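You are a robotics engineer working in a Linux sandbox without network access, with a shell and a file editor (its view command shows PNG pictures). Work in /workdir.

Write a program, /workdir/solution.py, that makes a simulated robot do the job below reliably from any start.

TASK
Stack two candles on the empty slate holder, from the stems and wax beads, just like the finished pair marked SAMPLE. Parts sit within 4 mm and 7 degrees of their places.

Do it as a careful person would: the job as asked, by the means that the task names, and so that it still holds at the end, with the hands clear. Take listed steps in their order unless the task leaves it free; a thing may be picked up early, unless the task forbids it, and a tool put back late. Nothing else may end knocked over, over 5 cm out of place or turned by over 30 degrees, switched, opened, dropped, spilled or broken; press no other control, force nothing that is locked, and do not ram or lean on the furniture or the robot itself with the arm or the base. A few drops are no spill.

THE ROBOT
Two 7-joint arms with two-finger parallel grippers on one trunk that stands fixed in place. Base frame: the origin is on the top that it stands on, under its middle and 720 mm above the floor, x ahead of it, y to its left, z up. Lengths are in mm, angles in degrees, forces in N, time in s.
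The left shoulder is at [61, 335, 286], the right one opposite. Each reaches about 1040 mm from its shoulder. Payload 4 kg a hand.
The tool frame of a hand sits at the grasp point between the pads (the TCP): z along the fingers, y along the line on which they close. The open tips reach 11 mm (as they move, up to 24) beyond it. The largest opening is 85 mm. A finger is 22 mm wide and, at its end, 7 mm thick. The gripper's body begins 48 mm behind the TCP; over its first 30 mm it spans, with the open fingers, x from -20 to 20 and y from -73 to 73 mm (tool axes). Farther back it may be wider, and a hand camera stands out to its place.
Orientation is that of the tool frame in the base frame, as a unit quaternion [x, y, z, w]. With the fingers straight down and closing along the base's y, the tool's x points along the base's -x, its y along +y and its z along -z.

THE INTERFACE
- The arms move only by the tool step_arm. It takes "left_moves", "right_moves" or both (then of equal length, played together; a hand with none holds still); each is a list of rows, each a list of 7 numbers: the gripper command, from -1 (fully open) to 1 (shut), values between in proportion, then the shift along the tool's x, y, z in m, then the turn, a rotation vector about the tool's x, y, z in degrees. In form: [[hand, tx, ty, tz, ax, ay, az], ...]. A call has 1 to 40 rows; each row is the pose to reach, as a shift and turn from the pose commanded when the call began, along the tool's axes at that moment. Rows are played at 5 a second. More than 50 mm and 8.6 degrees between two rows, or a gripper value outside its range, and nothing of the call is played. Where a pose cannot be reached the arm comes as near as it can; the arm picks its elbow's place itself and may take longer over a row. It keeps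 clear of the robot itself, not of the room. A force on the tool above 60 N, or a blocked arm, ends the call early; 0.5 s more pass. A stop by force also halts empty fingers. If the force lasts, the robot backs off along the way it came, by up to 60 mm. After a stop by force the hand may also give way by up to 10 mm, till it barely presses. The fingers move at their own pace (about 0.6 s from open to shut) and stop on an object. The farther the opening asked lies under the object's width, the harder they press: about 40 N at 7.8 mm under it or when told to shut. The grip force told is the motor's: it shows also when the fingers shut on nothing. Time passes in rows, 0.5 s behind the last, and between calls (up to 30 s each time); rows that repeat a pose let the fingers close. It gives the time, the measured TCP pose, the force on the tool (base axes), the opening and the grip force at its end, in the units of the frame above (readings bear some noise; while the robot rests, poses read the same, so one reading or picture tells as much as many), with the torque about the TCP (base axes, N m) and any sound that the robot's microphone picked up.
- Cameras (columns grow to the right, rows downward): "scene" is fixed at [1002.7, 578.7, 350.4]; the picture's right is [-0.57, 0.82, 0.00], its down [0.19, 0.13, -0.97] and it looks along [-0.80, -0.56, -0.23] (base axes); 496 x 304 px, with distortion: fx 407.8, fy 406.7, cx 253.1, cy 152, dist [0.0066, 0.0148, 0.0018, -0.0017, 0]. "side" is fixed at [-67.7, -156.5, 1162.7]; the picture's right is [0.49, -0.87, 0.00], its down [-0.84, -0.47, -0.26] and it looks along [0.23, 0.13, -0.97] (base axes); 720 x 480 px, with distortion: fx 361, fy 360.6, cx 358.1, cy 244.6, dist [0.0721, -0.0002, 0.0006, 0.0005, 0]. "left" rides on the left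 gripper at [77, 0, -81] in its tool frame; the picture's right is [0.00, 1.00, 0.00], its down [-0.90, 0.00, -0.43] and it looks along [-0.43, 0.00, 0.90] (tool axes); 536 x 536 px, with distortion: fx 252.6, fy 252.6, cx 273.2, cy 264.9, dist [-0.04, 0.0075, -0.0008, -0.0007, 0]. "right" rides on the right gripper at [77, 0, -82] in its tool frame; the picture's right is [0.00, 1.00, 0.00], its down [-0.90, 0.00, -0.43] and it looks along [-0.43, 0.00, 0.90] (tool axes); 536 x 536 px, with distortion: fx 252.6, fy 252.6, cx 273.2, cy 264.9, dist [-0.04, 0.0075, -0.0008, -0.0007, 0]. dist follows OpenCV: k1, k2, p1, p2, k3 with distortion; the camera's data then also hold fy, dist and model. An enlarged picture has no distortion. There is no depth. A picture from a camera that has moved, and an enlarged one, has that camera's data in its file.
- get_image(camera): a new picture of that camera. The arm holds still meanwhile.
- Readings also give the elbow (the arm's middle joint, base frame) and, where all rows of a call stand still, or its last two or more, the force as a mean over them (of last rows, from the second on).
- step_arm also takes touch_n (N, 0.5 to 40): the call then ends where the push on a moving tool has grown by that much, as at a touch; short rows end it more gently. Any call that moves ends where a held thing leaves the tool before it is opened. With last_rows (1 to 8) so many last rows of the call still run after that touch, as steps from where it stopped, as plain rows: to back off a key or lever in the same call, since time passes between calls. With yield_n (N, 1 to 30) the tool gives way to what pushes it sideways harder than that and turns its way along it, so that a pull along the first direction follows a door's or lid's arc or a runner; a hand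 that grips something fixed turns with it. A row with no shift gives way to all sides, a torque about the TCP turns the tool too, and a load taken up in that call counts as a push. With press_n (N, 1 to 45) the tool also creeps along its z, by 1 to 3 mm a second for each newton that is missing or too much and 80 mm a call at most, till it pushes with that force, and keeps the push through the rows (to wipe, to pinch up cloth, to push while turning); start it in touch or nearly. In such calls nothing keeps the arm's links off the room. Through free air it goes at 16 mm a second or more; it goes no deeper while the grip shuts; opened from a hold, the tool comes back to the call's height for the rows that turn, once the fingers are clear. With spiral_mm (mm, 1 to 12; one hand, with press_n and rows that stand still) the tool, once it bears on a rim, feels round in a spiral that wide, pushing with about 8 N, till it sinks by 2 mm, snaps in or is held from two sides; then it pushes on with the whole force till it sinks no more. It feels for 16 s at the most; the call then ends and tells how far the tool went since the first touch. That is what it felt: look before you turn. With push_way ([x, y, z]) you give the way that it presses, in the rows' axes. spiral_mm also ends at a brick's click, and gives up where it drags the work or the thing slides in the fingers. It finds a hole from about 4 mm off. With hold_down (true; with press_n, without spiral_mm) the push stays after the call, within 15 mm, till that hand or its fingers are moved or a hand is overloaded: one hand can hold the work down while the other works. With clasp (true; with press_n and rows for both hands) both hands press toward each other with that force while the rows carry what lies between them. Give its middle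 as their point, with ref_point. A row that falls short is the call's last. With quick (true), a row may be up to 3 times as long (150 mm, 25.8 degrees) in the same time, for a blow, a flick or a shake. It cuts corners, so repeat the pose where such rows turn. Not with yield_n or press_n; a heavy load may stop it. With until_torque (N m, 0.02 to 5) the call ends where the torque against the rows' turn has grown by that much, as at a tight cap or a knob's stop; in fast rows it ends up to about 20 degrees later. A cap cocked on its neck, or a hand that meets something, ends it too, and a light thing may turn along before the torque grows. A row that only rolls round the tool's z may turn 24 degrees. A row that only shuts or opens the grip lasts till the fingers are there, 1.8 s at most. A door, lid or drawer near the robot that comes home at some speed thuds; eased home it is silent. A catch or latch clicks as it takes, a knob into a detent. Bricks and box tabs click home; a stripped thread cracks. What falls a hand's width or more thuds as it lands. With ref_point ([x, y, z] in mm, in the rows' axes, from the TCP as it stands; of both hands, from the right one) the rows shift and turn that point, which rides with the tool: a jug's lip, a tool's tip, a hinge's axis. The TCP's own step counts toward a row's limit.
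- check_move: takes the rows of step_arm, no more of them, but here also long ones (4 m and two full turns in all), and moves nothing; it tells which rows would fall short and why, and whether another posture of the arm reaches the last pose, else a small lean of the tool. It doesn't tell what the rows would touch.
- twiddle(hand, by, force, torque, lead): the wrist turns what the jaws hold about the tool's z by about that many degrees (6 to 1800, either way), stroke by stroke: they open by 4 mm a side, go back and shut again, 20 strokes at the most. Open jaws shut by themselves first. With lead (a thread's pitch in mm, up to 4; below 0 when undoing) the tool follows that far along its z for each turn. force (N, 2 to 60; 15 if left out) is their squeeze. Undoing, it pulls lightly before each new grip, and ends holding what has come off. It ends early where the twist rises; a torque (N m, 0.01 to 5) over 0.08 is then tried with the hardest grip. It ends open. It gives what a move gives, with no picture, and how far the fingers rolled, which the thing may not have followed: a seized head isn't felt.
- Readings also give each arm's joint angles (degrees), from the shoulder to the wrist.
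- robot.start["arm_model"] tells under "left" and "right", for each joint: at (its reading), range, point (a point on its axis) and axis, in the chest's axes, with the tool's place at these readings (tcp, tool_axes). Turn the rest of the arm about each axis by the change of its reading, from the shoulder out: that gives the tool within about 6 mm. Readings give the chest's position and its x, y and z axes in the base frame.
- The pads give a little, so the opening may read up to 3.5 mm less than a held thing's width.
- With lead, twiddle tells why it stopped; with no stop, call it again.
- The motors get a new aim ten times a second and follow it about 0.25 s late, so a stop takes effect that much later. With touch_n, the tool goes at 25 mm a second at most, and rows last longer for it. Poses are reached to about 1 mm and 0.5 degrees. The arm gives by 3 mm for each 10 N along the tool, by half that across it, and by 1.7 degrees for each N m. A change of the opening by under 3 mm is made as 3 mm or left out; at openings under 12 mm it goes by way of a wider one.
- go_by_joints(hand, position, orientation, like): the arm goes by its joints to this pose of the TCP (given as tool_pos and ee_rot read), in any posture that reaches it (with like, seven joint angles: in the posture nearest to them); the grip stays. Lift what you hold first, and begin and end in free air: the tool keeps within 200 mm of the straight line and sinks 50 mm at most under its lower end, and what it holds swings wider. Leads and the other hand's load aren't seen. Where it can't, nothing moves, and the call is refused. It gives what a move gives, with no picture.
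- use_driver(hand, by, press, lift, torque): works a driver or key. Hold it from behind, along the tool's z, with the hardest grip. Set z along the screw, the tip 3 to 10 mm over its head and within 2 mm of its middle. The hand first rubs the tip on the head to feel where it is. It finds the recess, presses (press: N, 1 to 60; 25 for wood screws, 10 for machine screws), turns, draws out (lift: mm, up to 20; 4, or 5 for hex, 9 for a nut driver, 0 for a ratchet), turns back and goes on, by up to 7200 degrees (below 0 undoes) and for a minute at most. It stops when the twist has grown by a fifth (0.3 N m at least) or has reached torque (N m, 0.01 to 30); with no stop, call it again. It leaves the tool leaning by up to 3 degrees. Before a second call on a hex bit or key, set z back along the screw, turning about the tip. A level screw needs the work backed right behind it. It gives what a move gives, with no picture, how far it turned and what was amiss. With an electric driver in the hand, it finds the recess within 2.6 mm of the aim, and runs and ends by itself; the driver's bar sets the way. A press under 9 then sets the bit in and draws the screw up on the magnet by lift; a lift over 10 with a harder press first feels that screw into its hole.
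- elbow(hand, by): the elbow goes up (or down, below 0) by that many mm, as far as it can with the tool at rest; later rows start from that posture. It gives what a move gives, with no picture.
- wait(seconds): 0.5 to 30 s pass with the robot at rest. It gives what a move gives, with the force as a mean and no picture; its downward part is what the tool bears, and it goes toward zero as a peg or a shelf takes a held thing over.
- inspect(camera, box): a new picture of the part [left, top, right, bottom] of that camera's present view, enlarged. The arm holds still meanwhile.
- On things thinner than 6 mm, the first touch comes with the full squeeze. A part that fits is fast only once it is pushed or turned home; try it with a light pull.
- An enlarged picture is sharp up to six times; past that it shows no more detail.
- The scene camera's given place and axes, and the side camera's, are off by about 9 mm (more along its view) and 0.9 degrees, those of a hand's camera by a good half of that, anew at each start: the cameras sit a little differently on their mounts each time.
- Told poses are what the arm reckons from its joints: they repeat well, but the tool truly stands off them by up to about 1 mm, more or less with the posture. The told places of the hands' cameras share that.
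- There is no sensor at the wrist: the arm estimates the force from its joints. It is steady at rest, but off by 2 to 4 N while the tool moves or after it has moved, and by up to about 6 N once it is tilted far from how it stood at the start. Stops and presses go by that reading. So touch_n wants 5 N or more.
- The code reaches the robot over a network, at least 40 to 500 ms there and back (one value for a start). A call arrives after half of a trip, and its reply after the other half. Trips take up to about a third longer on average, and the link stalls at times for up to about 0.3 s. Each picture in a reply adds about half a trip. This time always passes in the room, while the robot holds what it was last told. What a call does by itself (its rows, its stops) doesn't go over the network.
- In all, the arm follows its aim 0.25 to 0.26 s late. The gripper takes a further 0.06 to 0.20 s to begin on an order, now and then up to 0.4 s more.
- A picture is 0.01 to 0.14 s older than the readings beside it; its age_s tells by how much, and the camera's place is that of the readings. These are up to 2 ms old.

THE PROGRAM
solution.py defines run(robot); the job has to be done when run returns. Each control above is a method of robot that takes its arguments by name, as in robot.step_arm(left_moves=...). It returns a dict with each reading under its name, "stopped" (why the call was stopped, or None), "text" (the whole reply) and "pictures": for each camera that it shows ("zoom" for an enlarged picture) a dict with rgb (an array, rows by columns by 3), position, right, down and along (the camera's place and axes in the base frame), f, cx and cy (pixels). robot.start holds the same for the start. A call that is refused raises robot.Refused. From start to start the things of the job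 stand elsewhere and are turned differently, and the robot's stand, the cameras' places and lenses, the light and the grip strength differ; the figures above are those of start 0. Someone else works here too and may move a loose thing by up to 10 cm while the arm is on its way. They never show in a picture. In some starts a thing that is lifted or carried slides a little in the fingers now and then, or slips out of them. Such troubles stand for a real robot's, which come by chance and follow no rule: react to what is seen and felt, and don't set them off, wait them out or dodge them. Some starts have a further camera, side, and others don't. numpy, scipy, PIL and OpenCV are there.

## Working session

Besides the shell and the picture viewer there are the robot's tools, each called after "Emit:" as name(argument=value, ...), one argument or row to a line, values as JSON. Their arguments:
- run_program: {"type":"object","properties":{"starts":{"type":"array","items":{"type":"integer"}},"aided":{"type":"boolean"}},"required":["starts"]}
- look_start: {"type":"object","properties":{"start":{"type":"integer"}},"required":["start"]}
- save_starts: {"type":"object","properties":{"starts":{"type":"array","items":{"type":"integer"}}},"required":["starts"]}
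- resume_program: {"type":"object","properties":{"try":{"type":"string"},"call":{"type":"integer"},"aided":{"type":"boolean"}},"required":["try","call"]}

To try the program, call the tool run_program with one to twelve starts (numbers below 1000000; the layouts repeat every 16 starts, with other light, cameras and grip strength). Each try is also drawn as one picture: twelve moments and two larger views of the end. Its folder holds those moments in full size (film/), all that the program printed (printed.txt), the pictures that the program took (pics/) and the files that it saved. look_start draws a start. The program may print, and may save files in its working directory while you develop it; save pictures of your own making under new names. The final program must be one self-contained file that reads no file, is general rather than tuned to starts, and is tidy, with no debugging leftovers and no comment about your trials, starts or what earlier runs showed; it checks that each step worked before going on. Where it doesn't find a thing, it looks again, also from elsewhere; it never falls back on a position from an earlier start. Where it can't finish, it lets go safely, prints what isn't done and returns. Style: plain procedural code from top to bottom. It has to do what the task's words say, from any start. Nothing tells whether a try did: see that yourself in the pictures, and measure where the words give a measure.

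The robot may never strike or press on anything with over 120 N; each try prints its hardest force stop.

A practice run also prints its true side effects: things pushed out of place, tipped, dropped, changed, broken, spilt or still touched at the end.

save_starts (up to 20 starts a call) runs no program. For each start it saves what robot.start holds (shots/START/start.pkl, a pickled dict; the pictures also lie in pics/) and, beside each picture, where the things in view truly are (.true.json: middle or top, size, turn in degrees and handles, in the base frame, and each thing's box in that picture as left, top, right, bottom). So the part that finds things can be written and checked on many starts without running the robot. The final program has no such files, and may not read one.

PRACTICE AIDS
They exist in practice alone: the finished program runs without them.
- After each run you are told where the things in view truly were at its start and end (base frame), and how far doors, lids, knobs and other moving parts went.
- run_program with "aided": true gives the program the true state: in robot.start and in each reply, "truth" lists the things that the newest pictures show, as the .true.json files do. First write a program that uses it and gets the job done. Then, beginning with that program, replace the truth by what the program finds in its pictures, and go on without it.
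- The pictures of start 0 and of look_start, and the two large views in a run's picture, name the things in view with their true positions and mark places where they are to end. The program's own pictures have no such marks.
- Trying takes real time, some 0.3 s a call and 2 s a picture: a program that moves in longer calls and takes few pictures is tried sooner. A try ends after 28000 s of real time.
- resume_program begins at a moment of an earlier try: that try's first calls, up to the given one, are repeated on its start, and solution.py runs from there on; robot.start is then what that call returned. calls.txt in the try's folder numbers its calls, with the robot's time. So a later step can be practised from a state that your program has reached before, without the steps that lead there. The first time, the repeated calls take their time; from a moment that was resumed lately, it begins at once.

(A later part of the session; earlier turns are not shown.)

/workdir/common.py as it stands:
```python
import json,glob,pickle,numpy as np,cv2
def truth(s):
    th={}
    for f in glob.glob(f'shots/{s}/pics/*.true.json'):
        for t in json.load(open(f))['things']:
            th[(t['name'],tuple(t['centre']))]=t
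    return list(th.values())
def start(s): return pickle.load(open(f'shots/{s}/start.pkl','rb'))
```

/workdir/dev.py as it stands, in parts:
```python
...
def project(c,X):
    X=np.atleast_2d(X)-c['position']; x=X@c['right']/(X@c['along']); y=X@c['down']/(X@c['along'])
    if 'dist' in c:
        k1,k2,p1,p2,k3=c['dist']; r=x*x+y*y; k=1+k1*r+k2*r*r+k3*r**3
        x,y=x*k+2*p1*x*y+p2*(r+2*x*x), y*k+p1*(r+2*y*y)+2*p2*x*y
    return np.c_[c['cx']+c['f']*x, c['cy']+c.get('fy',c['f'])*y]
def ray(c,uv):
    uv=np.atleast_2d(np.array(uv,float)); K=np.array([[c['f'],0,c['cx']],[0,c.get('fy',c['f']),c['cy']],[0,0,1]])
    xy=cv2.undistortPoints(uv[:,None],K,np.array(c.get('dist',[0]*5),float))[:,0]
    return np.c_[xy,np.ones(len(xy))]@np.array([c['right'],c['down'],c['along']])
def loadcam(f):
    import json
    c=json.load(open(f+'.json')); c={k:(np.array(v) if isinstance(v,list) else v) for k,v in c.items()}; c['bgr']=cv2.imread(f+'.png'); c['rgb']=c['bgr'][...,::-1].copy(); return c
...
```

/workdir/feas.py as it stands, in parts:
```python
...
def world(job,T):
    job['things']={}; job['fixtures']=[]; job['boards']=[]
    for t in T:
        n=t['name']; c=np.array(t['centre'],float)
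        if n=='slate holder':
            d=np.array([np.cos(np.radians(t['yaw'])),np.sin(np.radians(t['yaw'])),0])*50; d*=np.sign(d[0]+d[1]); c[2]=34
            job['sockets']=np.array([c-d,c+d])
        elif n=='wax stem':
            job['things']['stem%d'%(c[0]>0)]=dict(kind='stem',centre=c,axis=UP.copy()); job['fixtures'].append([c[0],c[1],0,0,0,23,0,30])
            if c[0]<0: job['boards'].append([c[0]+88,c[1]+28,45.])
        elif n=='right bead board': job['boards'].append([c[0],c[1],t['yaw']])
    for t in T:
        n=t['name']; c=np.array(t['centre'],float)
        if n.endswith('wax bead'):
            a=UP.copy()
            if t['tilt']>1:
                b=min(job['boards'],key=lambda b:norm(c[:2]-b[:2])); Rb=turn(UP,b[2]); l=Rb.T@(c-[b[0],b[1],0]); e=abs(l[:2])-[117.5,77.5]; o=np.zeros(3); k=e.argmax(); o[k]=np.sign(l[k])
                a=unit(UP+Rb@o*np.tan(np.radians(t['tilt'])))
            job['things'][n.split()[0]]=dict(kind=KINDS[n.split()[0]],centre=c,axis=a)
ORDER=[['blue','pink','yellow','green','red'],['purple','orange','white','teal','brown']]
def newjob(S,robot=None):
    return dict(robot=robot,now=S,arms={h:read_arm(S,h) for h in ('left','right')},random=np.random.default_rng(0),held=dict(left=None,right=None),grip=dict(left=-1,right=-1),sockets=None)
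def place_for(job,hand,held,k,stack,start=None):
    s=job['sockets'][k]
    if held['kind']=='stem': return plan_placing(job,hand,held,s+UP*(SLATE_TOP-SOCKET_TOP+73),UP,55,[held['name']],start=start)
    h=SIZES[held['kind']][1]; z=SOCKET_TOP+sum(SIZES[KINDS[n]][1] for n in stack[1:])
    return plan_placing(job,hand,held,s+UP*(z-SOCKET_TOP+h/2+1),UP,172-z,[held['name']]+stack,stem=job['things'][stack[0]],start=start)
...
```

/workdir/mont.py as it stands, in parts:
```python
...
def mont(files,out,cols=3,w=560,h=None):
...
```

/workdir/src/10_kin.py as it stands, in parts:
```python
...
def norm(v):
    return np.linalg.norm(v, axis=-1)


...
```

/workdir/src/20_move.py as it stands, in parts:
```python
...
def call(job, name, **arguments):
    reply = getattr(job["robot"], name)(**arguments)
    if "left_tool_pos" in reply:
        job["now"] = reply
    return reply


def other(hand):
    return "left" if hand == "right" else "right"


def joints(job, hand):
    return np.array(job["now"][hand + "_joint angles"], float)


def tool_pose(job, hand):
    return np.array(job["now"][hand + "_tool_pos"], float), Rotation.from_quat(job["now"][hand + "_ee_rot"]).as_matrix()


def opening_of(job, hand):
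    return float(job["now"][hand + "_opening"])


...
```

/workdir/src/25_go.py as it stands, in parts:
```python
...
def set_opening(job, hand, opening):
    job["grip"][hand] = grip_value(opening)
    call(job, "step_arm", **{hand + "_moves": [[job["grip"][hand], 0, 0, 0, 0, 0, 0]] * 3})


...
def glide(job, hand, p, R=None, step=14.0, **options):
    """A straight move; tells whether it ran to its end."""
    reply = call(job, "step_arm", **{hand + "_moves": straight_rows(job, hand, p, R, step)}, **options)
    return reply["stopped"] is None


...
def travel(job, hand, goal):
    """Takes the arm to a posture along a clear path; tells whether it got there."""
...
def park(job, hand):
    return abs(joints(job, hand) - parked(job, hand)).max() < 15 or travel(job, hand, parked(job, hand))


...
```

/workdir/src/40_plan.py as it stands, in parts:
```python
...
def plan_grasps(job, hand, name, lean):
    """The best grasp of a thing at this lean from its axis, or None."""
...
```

```bash
cd /workdir && cat > aided.py <<'E'
import sys,pickle; sys.path.insert(0,'/workdir')
exec(open('/workdir/feas.py').read().split("if __name__")[0])
import dev
def run(robot):
    S=robot.start; job=newjob(S,robot); world(job,S['truth']); log=[]
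    def shot(hand,tag,name,X,size):
        r=call(job,'get_image',camera=hand); c=r['pictures'][hand]
        u,v=dev.project(c,X)[0]; w=max(45,size*c['f']/norm(X-c['position'])); u,v=np.clip([u,v],w,535-w)
        z=call(job,'inspect',camera=hand,box=[int(u-w),int(v-w),int(u+w),int(v+w)])
        log.append(dict(tag=tag,name=name,hand=hand,full=c,zoom=z['pictures']['zoom'],truth=r.get('truth'),now={k:v for k,v in r.items() if k not in('pictures','truth','text')},guess=X))
        return r
    def tr(r,name,near):
        c=[t for t in r['truth'] if t['name'].startswith(name if not name.startswith('stem') else 'wax stem')]
        return min(c,key=lambda t:norm(np.array(t['centre'])-near)) if c else None
    park(job,'left'); park(job,'right')
    try:
      for k in (0,1):
        stack=[]
        for n in ['stem%d'%k]+ORDER[k]:
            th=job['things'][n]
            for attempt in range(2):
                opts=[]
                for lean in (32,42,52):
                    for hand in ('right','left'):
                        g=plan_grasps(job,hand,n,lean)
                        pl=g and place_for(job,hand,g['held'],k,stack,g['posture'])
                        if pl: opts.append((min(g['room'],pl['room'])+0.5*(g['worth']+pl['worth'])-lean/100,len(opts),g,pl))
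                    if opts and min(max(opts)[2]['room'],max(opts)[3]['room'])>0.7: break
                _,_,g,pl=max(opts); hand=g['hand']
                park(job,other(hand)); set_opening(job,hand,g['opening'])
                ok=travel(job,hand,g['posture'])
                r=shot(hand,'hover',n,th['centre'],45 if th['kind']!='stem' else 80); t=tr(r,n,th['centre'])
                if t and norm(np.array(t['centre'])-th['centre'])>2: print('MOVED',n,th['centre'],t); th['centre']=np.array(t['centre'])
                else: break
            print(n,hand,g['lean'],'room %.2f'%g['room'],'travel',ok,'t',job['now']['time_s'],joints(job,hand).round())
            if not ok: return
            glide(job,hand,g['p']+UP*12,g['R']); e1=tool_pose(job,hand)[0]-g['p']-UP*12
            ok=glide(job,hand,g['p'],g['R'],step=4); e2=tool_pose(job,hand)[0]-g['p']
            set_opening(job,hand,0); print('   err',e1.round(1),e2.round(1),ok,'opening',opening_of(job,hand),job['now'][hand+'_grip_force'],job['now'][hand+'_ft_force'],(tool_pose(job,hand)[0]-g['p']).round(1))
            job['held'][hand]=g['held']; c0=th['centre']; th['centre']=None
            glide(job,hand,g['p']+UP*g['rise'],step=10)
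            p,R=tool_pose(job,hand); r=shot(hand,'held',n,p+R@g['held']['centre'],45 if th['kind']!='stem' else 80); t=tr(r,n,p)
            print('   held',opening_of(job,hand),t and ((R.T@(t['centre']-p)-g['held']['centre']).round(1),t['tilt']))
            pl=place_for(job,hand,g['held'],k,stack)
            hover=55 if not stack else 172-SOCKET_TOP-sum(SIZES[KINDS[m]][1] for m in stack[1:])
            ok=travel(job,hand,pl['posture'])
            if not ok: print('travel failed',job['now']['stopped'],opening_of(job,hand)); shot(hand,'lost',n,p,45); return
            glide(job,hand,pl['p']+UP*hover,pl['R'])
            p,R=tool_pose(job,hand); r=shot(hand,'above',n,p+R@g['held']['centre'],45 if th['kind']!='stem' else 80); t=tr(r,n,p)
            print('   above',(p-pl['p']-UP*hover).round(1),t and ((R.T@(t['centre']-p)-g['held']['centre']).round(1),t['tilt']),stack and tr(r,'stem',p)['centre'],stack and tr(r,'stem',p)['tilt'],'room %.2f'%pl['room'],pl['drop'],joints(job,hand).round())
            ok=glide(job,hand,pl['p']+UP*pl['drop'],pl['R'],step=5,touch_n=7)
            print('   down',ok,job['now']['stopped'],(tool_pose(job,hand)[0]-pl['p']).round(1),job['now'][hand+'_ft_force'])
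            set_opening(job,hand,g['held']['width']+12); job['held'][hand]=None
            glide(job,hand,pl['p']+UP*(hover+10),pl['R'])
            z=SOCKET_TOP+sum(SIZES[KINDS[m]][1] for m in stack[1:])+SIZES[th['kind']][1]/2 if stack else 87
            th['centre']=np.array([*job['sockets'][k][:2],z]); th['axis']=UP.copy(); stack.append(n)
            r=shot(hand,'after',n,th['centre'],60); t=tr(r,n,th['centre']); print('   after',t and ((t['centre']-th['centre']).round(1),t['tilt']))
      park(job,hand)
    finally:
        pickle.dump(log,open('log.pkl','wb'))
E
echo "exec(open('/workdir/aided.py').read())" > solution.py
```

```text
(no output)
```

Emit:
run_program(
  starts=[0],
  aided=true,
)

```text
start 0: the program ran to its end; ended at 436 s after 287 calls; force stops 0; side effects: stack stem broken; picture: runs/009_start0/film.png
truly, at the start (base frame, mm): slate holder middle [121.0, -109.0, 17.0], turned -163.0 degrees; wax stem middle [-180.0, -304.0, 79.0], turned 135.0 degrees; wax stem middle [304.0, 180.0, 79.0], turned 135.0 degrees; blue wax bead middle [430.0, 199.0, 8.0], turned -72.0 degrees; pink wax bead middle [-165.0, -430.0, 14.0], turned -139.0 degrees; yellow wax bead middle [-89.0, -167.0, 16.0], turned -162.0 degrees; green wax bead middle [118.0, 114.0, 11.0], turned 31.0 degrees; red wax bead middle [-37.0, -388.0, 13.0], turned 37.0 degrees; purple wax bead middle [-139.0, -334.0, 16.0], turned 138.0 degrees; orange wax bead middle [211.0, 218.0, 11.0], turned -169.0 degrees; white wax bead middle [239.0, 109.0, 14.0], turned 54.0 degrees; teal wax bead middle [-243.0, -296.0, 14.0], turned 50.0 degrees; brown wax bead middle [318.0, 30.0, 19.0], turned -109.0 degrees; right bead board middle [276.0, 92.0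, 15.0], turned 45.0 degrees
truly, at the end (base frame, mm): slate holder middle [121.0, -109.0, 17.0], turned -163.0 degrees; wax stem middle [-15.0, -172.0, 16.0], turned 135.0 degrees; wax stem middle [264.0, -82.0, 14.0], turned -77.0 degrees; blue wax bead middle [104.0, -105.0, 24.0], turned -101.0 degrees; pink wax bead middle [-326.0, -156.0, 18.0], turned -58.0 degrees; yellow wax bead middle [89.0, -128.0, 43.0], turned 176.0 degrees; green wax bead middle [-8.0, -123.0, 17.0], turned 107.0 degrees; red wax bead middle [-20.0, -63.0, 13.0], turned 102.0 degrees; purple wax bead middle [170.0, -94.0, 44.0], turned 9.0 degrees; orange wax bead middle [170.0, -94.0, 65.0], turned -122.0 degrees; white wax bead middle [168.0, -95.0, 84.0], turned 89.0 degrees; teal wax bead middle [168.0, -93.0, 106.0], turned 35.0 degrees; brown wax bead middle [169.0, -95.0, 133.0], turned -126.0 degrees
g as the tool got [-0.7  0.4 20.3] [-1.0, -1.5, 1.3]
   after (array([ 0.2,  0.4, 20. ]), 0)
purple right 32 room 1.00 travel True t 275.9 [134.  34. -33. 126.  -1.  51. 145.]
   err [ 0.6 -0.1  0. ] [ 0.4 -0.3  0.2] True opening 44.5 39.7 [-0.4, 0.8, -1.0] [-0.1  0.5  0.5]
   held 44.5 (array([-0.9,  0.4, -0.3]), 0)
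   above [-0.8 -0.5 -0.1] (array([-0.5, -0.1,  0.8]), 0) [253.0, -80.0, 21.0] 106 room 1.00 0.0 [ 38.  20.  -3. 115. -20.  71. 150.]
   down True None [ 0.6  0.4 -0.4] [-2.8, -1.9, 1.1]
   after (array([1.2, 0.4, 0. ]), 0)
orange right 32 room 1.00 travel True t 310.8 [ 57.  45.  -1.  89. -43.  50. 112.]
   err [-0.2 -0.7 -0.3] [-0.2 -0.4  0.7] True opening 32.5 39.7 [-3.5, -1.4, 2.2] [-0.3 -0.6  0.8]
   held 32.5 (array([-0.1,  0. ,  0.8]), 0)
   above [-0.4  0.7 -0.2] (array([-1. ,  0.6,  0.3]), 0) [264.0, -82.0, 14.0] 99 room 1.00 0.0 [ 44.  21.   1. 113. -19.  74. 155.]
   down True None [ 1.  -0.1 -0.1] [-0.7, -1.8, 1.3]
   after (array([1.2, 0.4, 0. ]), 0)
white right 32 room 1.00 travel True t 337.6 [ 48.  44.  -0.  92. -34.  62. 132.]
   err [-0.3  0.2 -0.4] [-0.1  0.6  1. ] True opening 48.4 39.9 [-2.2, -1.0, 0.6] [0.1 0.7 1.2]
   held 48.4 (array([-1.2, -0.4,  0.7]), 0)
   above [-0.1  0.4  0.3] (array([-0.9,  0.1,  1. ]), 0) [264.0, -82.0, 14.0] 99 room 1.00 0.0 [ 45.  22.  -1. 111. -16.  76. 157.]
   down False stopped in row 20 (right hand): the force on the tool changed by as much as was asked; the commanded pose now lies on the row's line, as far along as the tool got [-0.4 -0.1 -0. ] [-0.7, -0.5, 1.5]
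   after (array([-0.8, -0.6,  0. ]), 0)
teal right 32 room 1.00 travel True t 368.7 [140.  42. -28. 106.   0.  63. 144.]
   err [ 0.1 -0.1  0.5] [0.  0.  0.2] True opening 34.8 39.1 [-1.5, 1.2, 0.5] [0.  0.1 0.3]
   held 34.8 (array([-1. , -0.4,  0.3]), 0)
   above [ 0.  -0.   0.1] (array([-0.4, -0.2, -0.1]), 0) [264.0, -82.0, 14.0] 99 room 1.00 0.0 [  84.   23.    1.  110.   16.   77. -159.]
   down True None [-0.9  0.3 -0.3] [0.1, 0.3, 0.1]
   after (array([-0.8,  1.4,  0. ]), 0)
brown right 32 room 1.00 travel True t 409.8 [  74.   43.    2.   92.   28.   66. -139.]
   err [-0.9 -0.2 -0.4] [-0.2  0.1 -0.4] True opening 38.0 40.0 [-1.8, 2.0, 1.7] [-0.4  0.6  0.9]
   held 38.0 (array([0.1, 0.3, 1.8]), 0)
   above [-0.   0.2 -0.1] (array([0.2, 0.1, 1.2]), 0) [264.0, -82.0, 14.0] 99 room 1.00 0.0 [  83.   23.    0.  110.   15.   76. -158.]
   down True None [-0.1 -0.1  0.2] [-0.6, -0.2, 0.1]
   after (array([ 0.2, -0.6,  0. ]), 0)
```

```bash
cd /workdir && cat $(ls -d runs/* | tail -1)/printed.txt | head -50
```

```text
stem0 left 32 room 1.00 travel True t 29.5 [ 89.  42. -23.  81.  -7.  33.  42.]
   err [0.8 0.8 0.2] [-0.4  0.7  0.1] True opening 8.8 39.3 [0.5, -0.6, 1.4] [-0.3  0.7  0.4]
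   held 8.3 (array([-0. ,  0.4,  0.3]), 0)
   above [-0.1 -0.1  0.2] (array([-0.1, -0.3,  0.1]), 0) [] [] room 1.00 0.0 [ 73.  45.  -4.  73. -16.  88. 145.]
   down False stopped in row 10 (left hand): the force on the tool changed by as much as was asked; the commanded pose now lies on the row's line, as far along as the tool got [ 0.1  0.2 20.5] [-0.5, 1.3, -0.3]
   after (array([-0.2, -0.4, 20. ]), 0)
blue left 32 room 1.00 travel True t 59.5 [  6.  46.  -3.  87. -13.  76. 158.]
   err [-0.1 -0.2 -0.5] [-0.3  0.   0.5] True opening 49.9 39.8 [1.7, 0.9, 1.9] [-0.4  0.   0.5]
   held 49.9 (array([0.4, 0.6, 0.5]), 0)
   above [0.  0.  0.4] (array([-0.1, -0.4,  0.4]), 0) [-2.0, -163.0, 24.0] 103 room 1.00 0.0 [ 57.  40. -23.  82. -14.  76. 123.]
   down False stopped in row 28 (left hand): the force on the tool changed by as much as was asked; the commanded pose now lies on the row's line, as far along as the tool got [-0.6 -0.2  7.7] [0.4, 1.0, 1.2]
   after (array([17.8, 10.6, -8. ]), 33)
MOVED pink [-165. -430.   14.] {'name': 'pink wax bead', 'centre': [-229.0, -391.0, 14.0], 'size': [36.0, 36.0, 28.0], 'yaw': -140.0, 'tilt': 0, 'foot_top_z': [0.0, 28.0]}
pink left 32 room 1.00 travel True t 99.0 [ 99.  57. -18.  64.   4.  30.  22.]
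   err [-0.8  0.  -0.7] [ 0.5  0.9 -0.6] True opening 35.1 39.7 [-0.1, 1.6, 3.6] [0.2 0.4 0.9]
   held 35.1 (array([ 1.1, -0.3,  1.5]), 0)
   above [ 0.2 -0.  -0.1] (array([0.2, 0.2, 1.1]), 0) [-4.0, -164.0, 23.0] 103 room 1.00 0.0 [ 75.  45.  -4.  68. -14.  94. 149.]
   down True None [-0.3  0.9  0.3] [2.1, 1.0, 2.7]
   after (array([-8.2, -0.4, -7. ]), 36)
yellow left 32 room 1.00 travel True t 133.9 [ 85.  42.  -5.  94. -38.  51. 119.]
   err [0.4 0.4 0.1] [ 0.2  0.6 -0.1] True opening 43.7 39.2 [-0.5, 2.1, 0.6] [0.3 0.4 0.2]
   held 43.7 (array([0.2, 0.4, 0.4]), 0)
   above [-0.2 -0.9 -0.3] (array([1.1, 0.3, 0.4]), 0) [-4.0, -164.0, 23.0] 103 room 1.00 0.0 [ 66.  36.  -5.  87. -26.  75. 128.]
   down True None [-0.3  0.2  0.3] [1.1, 2.0, -1.4]
   after (array([ 14.8,  -3.4, -45. ]), 6)
green left 32 room 1.00 travel True t 159.2 [ 40.  36. -28. 118.   3.  58. 150.]
   err [-0.4  0.1  0.4] [ 0.5 -0.9 -0.1] True opening 32.5 40.3 [2.9, -0.5, 1.3] [ 0.4 -0.7 -0.1]
   held 32.5 (array([ 1.3, -0.3,  0.8]), 0)
   above [-0.2  0.3 -0.6] (array([0.6, 0.4, 0.8]), 0) [-15.0, -172.0, 16.0] 95 room 1.00 0.0 [ 51.  33. -25.  95. -21.  62. 111.]
   down True None [ 0.3 -0.8  0.1] [1.2, 1.1, 0.0]
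   after (array([-81.2,   0.6, -92. ]), 90)
red right 42 room 1.00 travel True t 205.6 [-108.   37.   30.  132.   -6.   56. -155.]
   err [ 0.6  0.4 -0.1] [-0.8 -0.4 -0.1] True opening 37.7 39.9 [-3.9, 1.9, 3.5] [-0.6 -0.6  0.9]
   held 37.7 (array([-0.1, -0. ,  1.8]), 0)
   above [-0.3  0.7  0.5] (array([ 0.3, -0.2,  1. ]), 0) [-15.0, -172.0, 16.0] 95 room 1.00 0.0 [ 36.  16.  -2. 131. -31.  68. 154.]
   down True None [ 0.2 -0.9  0. ] [-1.3, -1.0, 1.7]
   after (array([ -93.2,   60.6, -120. ]), 0)
stem1 right 32 room 1.00 travel True t 246.8 [ 49.  32.  -0.  98. -43.  43.  91.]
   err [ 0.2  0.  -0.6] [-0.  -0.5  0.4] True opening 9.1 39.4 [-2.3, -0.1, 2.2] [-0.  -0.5  0.4]
   held 9.1 (array([-0.8,  0.1,  0.4]), 0)
   above [ 0.2  0.9 -0. ] (array([ 0.2, -0.4,  0.1]), 0) [] [] room 1.00 0.0 [ 43.  25.  -4. 112. -15.  71. 157.]
   down False stopped in row 9 (right hand): the force on the tool changed by as much as was asked; the commanded pose now lies on the row's line, as far along as the tool got [-0.7  0.4 20.3] [-1.0, -1.5, 1.3]
   after (array([ 0.2,  0.4, 20. ]), 0)
purple right 32 room 1.00 travel True t 275.9 [134.  34. -33. 126.  -1.  51. 145.]
   err [ 0.6 -0.1  0. ] [ 0.4 -0.3  0.2] True opening 44.5 39.7 [-0.4, 0.8, -1.0] [-0.1  0.5  0.5]
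   held 44.5 (array([-0.9,  0.4, -0.3]), 0)
   above [-0.8 -0.5 -0.1] (array([-0.5, -0.1,  0.8]), 0) [253.0, -80.0, 21.0] 106 room 1.00 0.0 [ 38.  20.  -3. 115. -20.  71. 150.]
   down True None [ 0.6  0.4 -0.4] [-2.8, -1.9, 1.1]
   after (array([1.2, 0.4, 0. ]), 0)
orange right 32 room 1.00 travel True t 310.8 [ 57.  45.  -1.  89. -43.  50. 112.]
```

```bash
cd /workdir && python3 - <<'E'
import pickle; from mont import mont
import cv2
log=pickle.load(open('runs/009_start0/log.pkl','rb'))
ims=[]
for e in log:
    if e['name']=='stem1' or (e['name']=='stem0' and e['tag']=='above') or (e['name']=='purple' and e['tag']=='above'):
        im=e['zoom']['rgb'][...,::-1].copy(); cv2.putText(im,e['name']+' '+e['tag'],(5,20),0,0.7,(0,255,255),2); ims.append(im)
mont(ims,'v/a.png',3,500)
E
```

```text
(no output)
```

View /workdir/v/a.png

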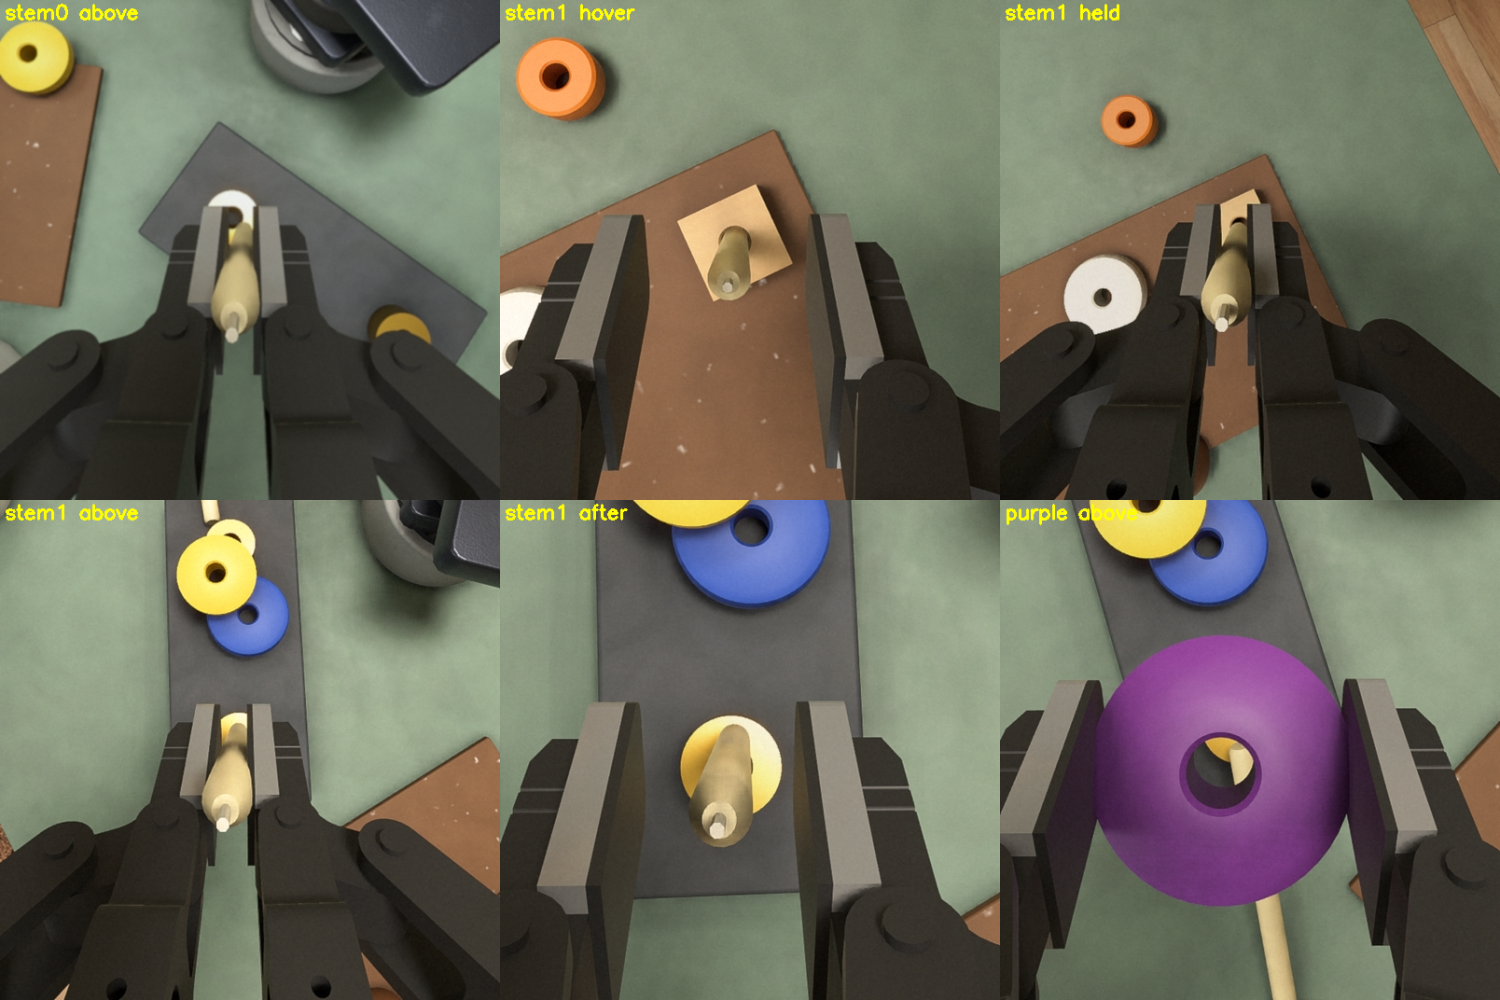

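```bash
cd /workdir && python3 - <<'E'
from dev import *; from mont import mont
c=loadcam('runs/003_start4/pics/016_zoom'); k=536/520
uv=np.array([[596-520,1090-1040],[954-520,1413-1040],[669-520,1088-1040],[596-520,1160-1040],[627-520,1090-1040],[565-520,1090-1040]])*k
d=ray(c,uv); X=c['position']+d*((34-c['position'][2])/d[:,2:]); print(X.round(1),np.linalg.norm(X[0]-X[1]),np.linalg.norm(X[2:]-X[0],axis=1))
log=pickle.load(open('runs/009_start0/log.pkl','rb'))
ims=[]
for e in log:
    if e['tag']=='held' and 'stem' not in e['name']:
        im=e['zoom']['rgb'][...,::-1].copy(); cv2.putText(im,e['name']+' '+e['tag'],(5,20),0,0.7,(0,255,255),2); ims.append(im)
for e in log:
    if e['tag']=='hover' and e['name'] in('brown','white'):
        ims.append(e['zoom']['rgb'][...,::-1].copy())
mont(ims,'v/a.png',4,420)
E
```

```text
[[148.1 -83.3  34. ]
 [225.6  -1.3  34. ]
 [147.7 -68.3  34. ]
 [162.1 -85.1  34. ]
 [148.1 -77.   34. ]
 [148.1 -89.7  34. ]] 112.87714038955825 [15.02140607 14.18125362  6.36478348  6.3660391 ]
```

View /workdir/v/a.png

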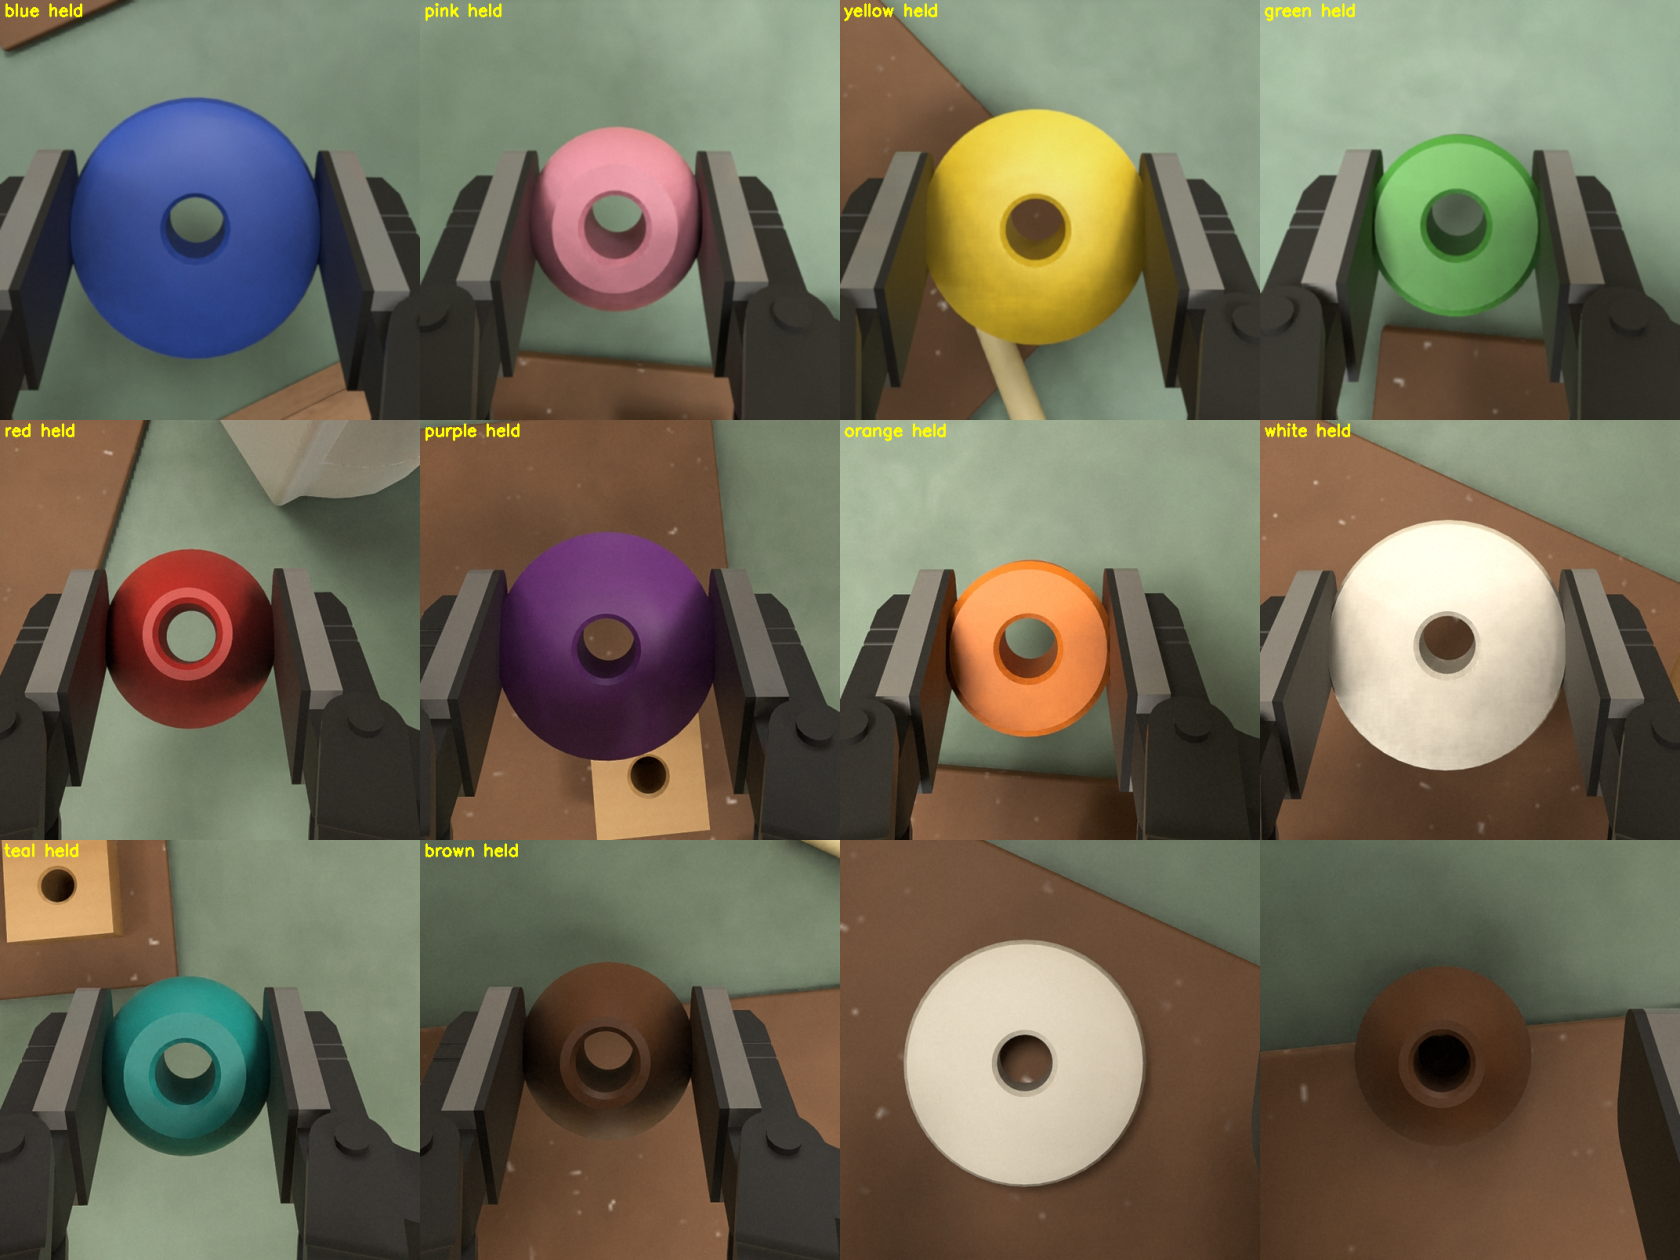

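```bash
cd /workdir && sed -i 's/,0\])\*50; d/,0])*55; d/' feas.py && python3 - <<'E'
s=open('aided.py').read()
s=s.replace("    park(job,'left'); park(job,'right')\n","""    park(job,'left'); park(job,'right')
    for b in ([244,78,268,104],[244,102,268,130],[275,84,299,110],[275,104,299,132]):
        cx,cy=(b[0]+b[2])//2,(b[1]+b[3])//2; call(job,'inspect',camera='scene',box=[cx-30,cy-19,cx+30,cy+19])
""")
s=s.replace("r=call(job,'get_image',camera=hand); c=r['pictures'][hand]","r=call(job,'get_image',camera=hand); c=r['pictures'][hand]\n        if tag=='held' and 'stem' not in name: return r")
s=s.replace("print('   down',ok,job['now']['stopped'],","print('   down',ok,(job['now']['stopped'] or '')[:60],")
open('aided.py','w').write(s)
E
```

```text
(no output)
```

Emit:
run_program(
  starts=[4],
  aided=true,
)

```text
start 4: the program ran to its end; ended at 224 s after 137 calls; force stops 0; side effects: stack red is still touched; picture: runs/010_start4/film.png
truly, at the start (base frame, mm): slate holder middle [184.0, -42.0, 17.0], turned 46.0 degrees; wax stem middle [-109.0, -233.0, 79.0], turned 135.0 degrees; wax stem middle [368.0, 248.0, 79.0], turned 133.0 degrees; blue wax bead middle [476.0, 237.0, 8.0], turned 23.0 degrees; pink wax bead middle [-13.0, -229.0, 20.0], turned 178.0 degrees; yellow wax bead middle [33.0, -97.0, 16.0], turned 141.0 degrees; green wax bead middle [278.0, 279.0, 11.0], turned 68.0 degrees; red wax bead middle [-72.0, -318.0, 19.0], turned 118.0 degrees; purple wax bead middle [94.0, -211.0, 14.0], turned 129.0 degrees; orange wax bead middle [210.0, 147.0, 17.0], turned -100.0 degrees; white wax bead middle [319.0, 31.0, 13.0], turned -65.0 degrees; teal wax bead middle [-190.0, -205.0, 14.0], turned -34.0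 degrees; brown wax bead middle [406.0, 289.0, 15.0], turned -32.0 degrees; right bead board middle [337.0, 161.0, 15.0], turned 43.0 degrees
truly, at the end (base frame, mm): slate holder middle [185.0, -42.0, 17.0], turned 46.0 degrees; wax stem middle [145.0, -83.0, 89.0], turned 76.0 degrees; wax stem middle [368.0, 248.0, 79.0], turned 133.0 degrees; blue wax bead middle [144.0, -83.0, 42.0], turned -44.0 degrees; pink wax bead middle [79.0, -146.0, 20.0], turned -87.0 degrees; yellow wax bead middle [145.0, -83.0, 60.0], turned 134.0 degrees; green wax bead middle [145.0, -83.0, 81.0], turned -12.0 degrees; red wax bead middle [-72.0, -319.0, 94.0], turned 118.0 degrees; purple wax bead middle [94.0, -211.0, 14.0], turned 130.0 degrees; orange wax bead middle [210.0, 147.0, 17.0], turned -100.0 degrees; white wax bead middle [319.0, 31.0, 13.0], turned -65.0 degrees; teal wax bead middle [-190.0, -205.0, 14.0], turned -34.0 degrees; brown wax bead middle [406.0, 289.0, 15.0], turned -32.0 degrees; left bead board middle [-21.0, -205.0, 15.0], turned 45.0 degrees; sticky-footed wick middle [-284.0, -354.0, 37.0], turned 135.0 degrees; sticky-footed wick middle [-316.0, -387.0, 37.0], turned 135.0 degrees
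0.1 -0.1 -0.9] [-0.4  0.1  0.3] True opening 9.4 28.7 [-0.2, -1.5, 0.2] [-0.1  0.2  0.4]
   held 9.4 (array([0.1, 0.4, 0.7]), 0)
   above [-0.   0.6  0.3] (array([-0.3, -1.2,  0.1]), 0) [] [] room 1.00 0.0 [ 57.  47. -23.  74.  -0.  89. 148.]
   down False stopped in row 12 (left hand): the force on the tool changed [-0.4 -0.4  2.6] [-3.5, -0.9, 1.4]
   after (array([-2.8, -3.4,  2. ]), 1)
blue left 32 room 1.00 travel True t 54.5 [ -1.  49.  -3.  80. -14.  78. 155.]
   err [0.6 0.3 0.2] [-0.2 -0.1  0.7] True opening 49.7 28.7 [-1.9, -0.5, 1.3] [-0.2 -0.1  0.7]
   held 49.7 (array([ 0.3, -0.7,  0.9]), 0)
   above [ 0.6 -0.1 -0.2] (array([ 0.3, -0.5, -0.1]), 0) [144.0, -83.0, 89.0] 1 room 1.00 0.0 [ 52.  42. -24.  78.  -5.  86. 138.]
   down True  [-0.7 -0.3  1.1] [-0.9, -3.3, 3.3]
   after (array([-0.8, -0.4,  0. ]), 0)
pink left 32 room 1.00 travel True t 97.2 [  98.   56.  -34.   74.   58.   81. -135.]
   err [ 0.4  0.3 -0.3] [ 0.2  0.4 -0.2] True opening 35.3 29.2 [-0.6, -1.5, -0.1] [ 0.   0.4 -0. ]
   held 35.3 (array([ 0.4, -0.1,  0.3]), 0)
   above [ 0.2  0.2 -0.2] (array([ 0.3, -0.3, -0.1]), 0) [146.0, -79.0, 89.0] 5 room 1.00 0.0 [  96.   36.    1.   85.   23.   82. -141.]
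   down False stopped in row 21 (left hand): the force on the tool changed [-4.5 -3.9 32. ] [-2.6, -2.5, 0.0]
   after (array([-66.8, -64.4, -44. ]), 0)
yellow left 32 room 0.89 travel True t 139.1 [ 76.  47.  -5.  84. -17.  75. 148.]
   err [ 0.8 -0.2 -0.5] [0.2 0.3 0.1] True opening 44.8 28.6 [0.0, 0.3, 1.3] [0.3 0.2 0.1]
   held 44.8 (array([-0.9, -1.2, -0.3]), 0)
   above [-0.4 -0.   0. ] (array([-0.1, -0.5,  0. ]), 1) [144.0, -83.0, 89.0] 0 room 1.00 0.0 [ 66.  43.  -4.  73. -10.  94. 157.]
   down True  [ 0.4  0.4 -1.1] [-0.4, -0.9, -0.4]
   after (array([ -0.8,  -0.4, -28. ]), 0)
green left 32 room 1.00 travel True t 178.6 [  69.   30.   32.  132.   14.   43. -139.]
   err [ 0.3  0.2 -0. ] [-0.5  0.3  0.2] True opening 32.5 28.9 [-2.4, -2.6, 1.2] [-0.5  0.2  0.2]
   held 32.5 (array([-0.5, -0.2, -0.3]), 0)
   above [-0.2  0.1 -0.2] (array([-0.8, -0.5,  0.4]), 0) [145.0, -81.0, 89.0] 2 room 1.00 0.0 [ 100.   28.   -0.  101.   33.   66. -126.]
   down True  [ 0.3  0.5 -0. ] [-2.1, -1.6, -0.8]
   after (array([ -0.8,  -1.4, -28. ]), 0)
red left 32 room 1.00 travel True t 216.1 [136.  63.  49.  63. -13.  60. -75.]
   err [ 0.   0.7 -0.1] [-0.6 -0.7 -0.3] True opening 38.1 29.1 [-2.6, -1.8, -0.4] [-0.4 -0.5  0.4]
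   held 38.1 (array([0.1, 0.9, 0.5]), 1)
travel failed None 38.1
```

```bash
cd /workdir && cat $(ls -d runs/* | tail -1)/printed.txt | head -48
```

```text
stem0 left 32 room 1.00 travel True t 26.1 [ 66.  44. -45.  88.   2.  42.  62.]
   err [ 0.1 -0.1 -0.9] [-0.4  0.1  0.3] True opening 9.4 28.7 [-0.2, -1.5, 0.2] [-0.1  0.2  0.4]
   held 9.4 (array([0.1, 0.4, 0.7]), 0)
   above [-0.   0.6  0.3] (array([-0.3, -1.2,  0.1]), 0) [] [] room 1.00 0.0 [ 57.  47. -23.  74.  -0.  89. 148.]
   down False stopped in row 12 (left hand): the force on the tool changed [-0.4 -0.4  2.6] [-3.5, -0.9, 1.4]
   after (array([-2.8, -3.4,  2. ]), 1)
blue left 32 room 1.00 travel True t 54.5 [ -1.  49.  -3.  80. -14.  78. 155.]
   err [0.6 0.3 0.2] [-0.2 -0.1  0.7] True opening 49.7 28.7 [-1.9, -0.5, 1.3] [-0.2 -0.1  0.7]
   held 49.7 (array([ 0.3, -0.7,  0.9]), 0)
   above [ 0.6 -0.1 -0.2] (array([ 0.3, -0.5, -0.1]), 0) [144.0, -83.0, 89.0] 1 room 1.00 0.0 [ 52.  42. -24.  78.  -5.  86. 138.]
   down True  [-0.7 -0.3  1.1] [-0.9, -3.3, 3.3]
   after (array([-0.8, -0.4,  0. ]), 0)
pink left 32 room 1.00 travel True t 97.2 [  98.   56.  -34.   74.   58.   81. -135.]
   err [ 0.4  0.3 -0.3] [ 0.2  0.4 -0.2] True opening 35.3 29.2 [-0.6, -1.5, -0.1] [ 0.   0.4 -0. ]
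   held 35.3 (array([ 0.4, -0.1,  0.3]), 0)
   above [ 0.2  0.2 -0.2] (array([ 0.3, -0.3, -0.1]), 0) [146.0, -79.0, 89.0] 5 room 1.00 0.0 [  96.   36.    1.   85.   23.   82. -141.]
   down False stopped in row 21 (left hand): the force on the tool changed [-4.5 -3.9 32. ] [-2.6, -2.5, 0.0]
   after (array([-66.8, -64.4, -44. ]), 0)
yellow left 32 room 0.89 travel True t 139.1 [ 76.  47.  -5.  84. -17.  75. 148.]
   err [ 0.8 -0.2 -0.5] [0.2 0.3 0.1] True opening 44.8 28.6 [0.0, 0.3, 1.3] [0.3 0.2 0.1]
   held 44.8 (array([-0.9, -1.2, -0.3]), 0)
   above [-0.4 -0.   0. ] (array([-0.1, -0.5,  0. ]), 1) [144.0, -83.0, 89.0] 0 room 1.00 0.0 [ 66.  43.  -4.  73. -10.  94. 157.]
   down True  [ 0.4  0.4 -1.1] [-0.4, -0.9, -0.4]
   after (array([ -0.8,  -0.4, -28. ]), 0)
green left 32 room 1.00 travel True t 178.6 [  69.   30.   32.  132.   14.   43. -139.]
   err [ 0.3  0.2 -0. ] [-0.5  0.3  0.2] True opening 32.5 28.9 [-2.4, -2.6, 1.2] [-0.5  0.2  0.2]
   held 32.5 (array([-0.5, -0.2, -0.3]), 0)
   above [-0.2  0.1 -0.2] (array([-0.8, -0.5,  0.4]), 0) [145.0, -81.0, 89.0] 2 room 1.00 0.0 [ 100.   28.   -0.  101.   33.   66. -126.]
   down True  [ 0.3  0.5 -0. ] [-2.1, -1.6, -0.8]
   after (array([ -0.8,  -1.4, -28. ]), 0)
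red left 32 room 1.00 travel True t 216.1 [136.  63.  49.  63. -13.  60. -75.]
   err [ 0.   0.7 -0.1] [-0.6 -0.7 -0.3] True opening 38.1 29.1 [-2.6, -1.8, -0.4] [-0.4 -0.5  0.4]
   held 38.1 (array([0.1, 0.9, 0.5]), 1)
travel failed None 38.1
```

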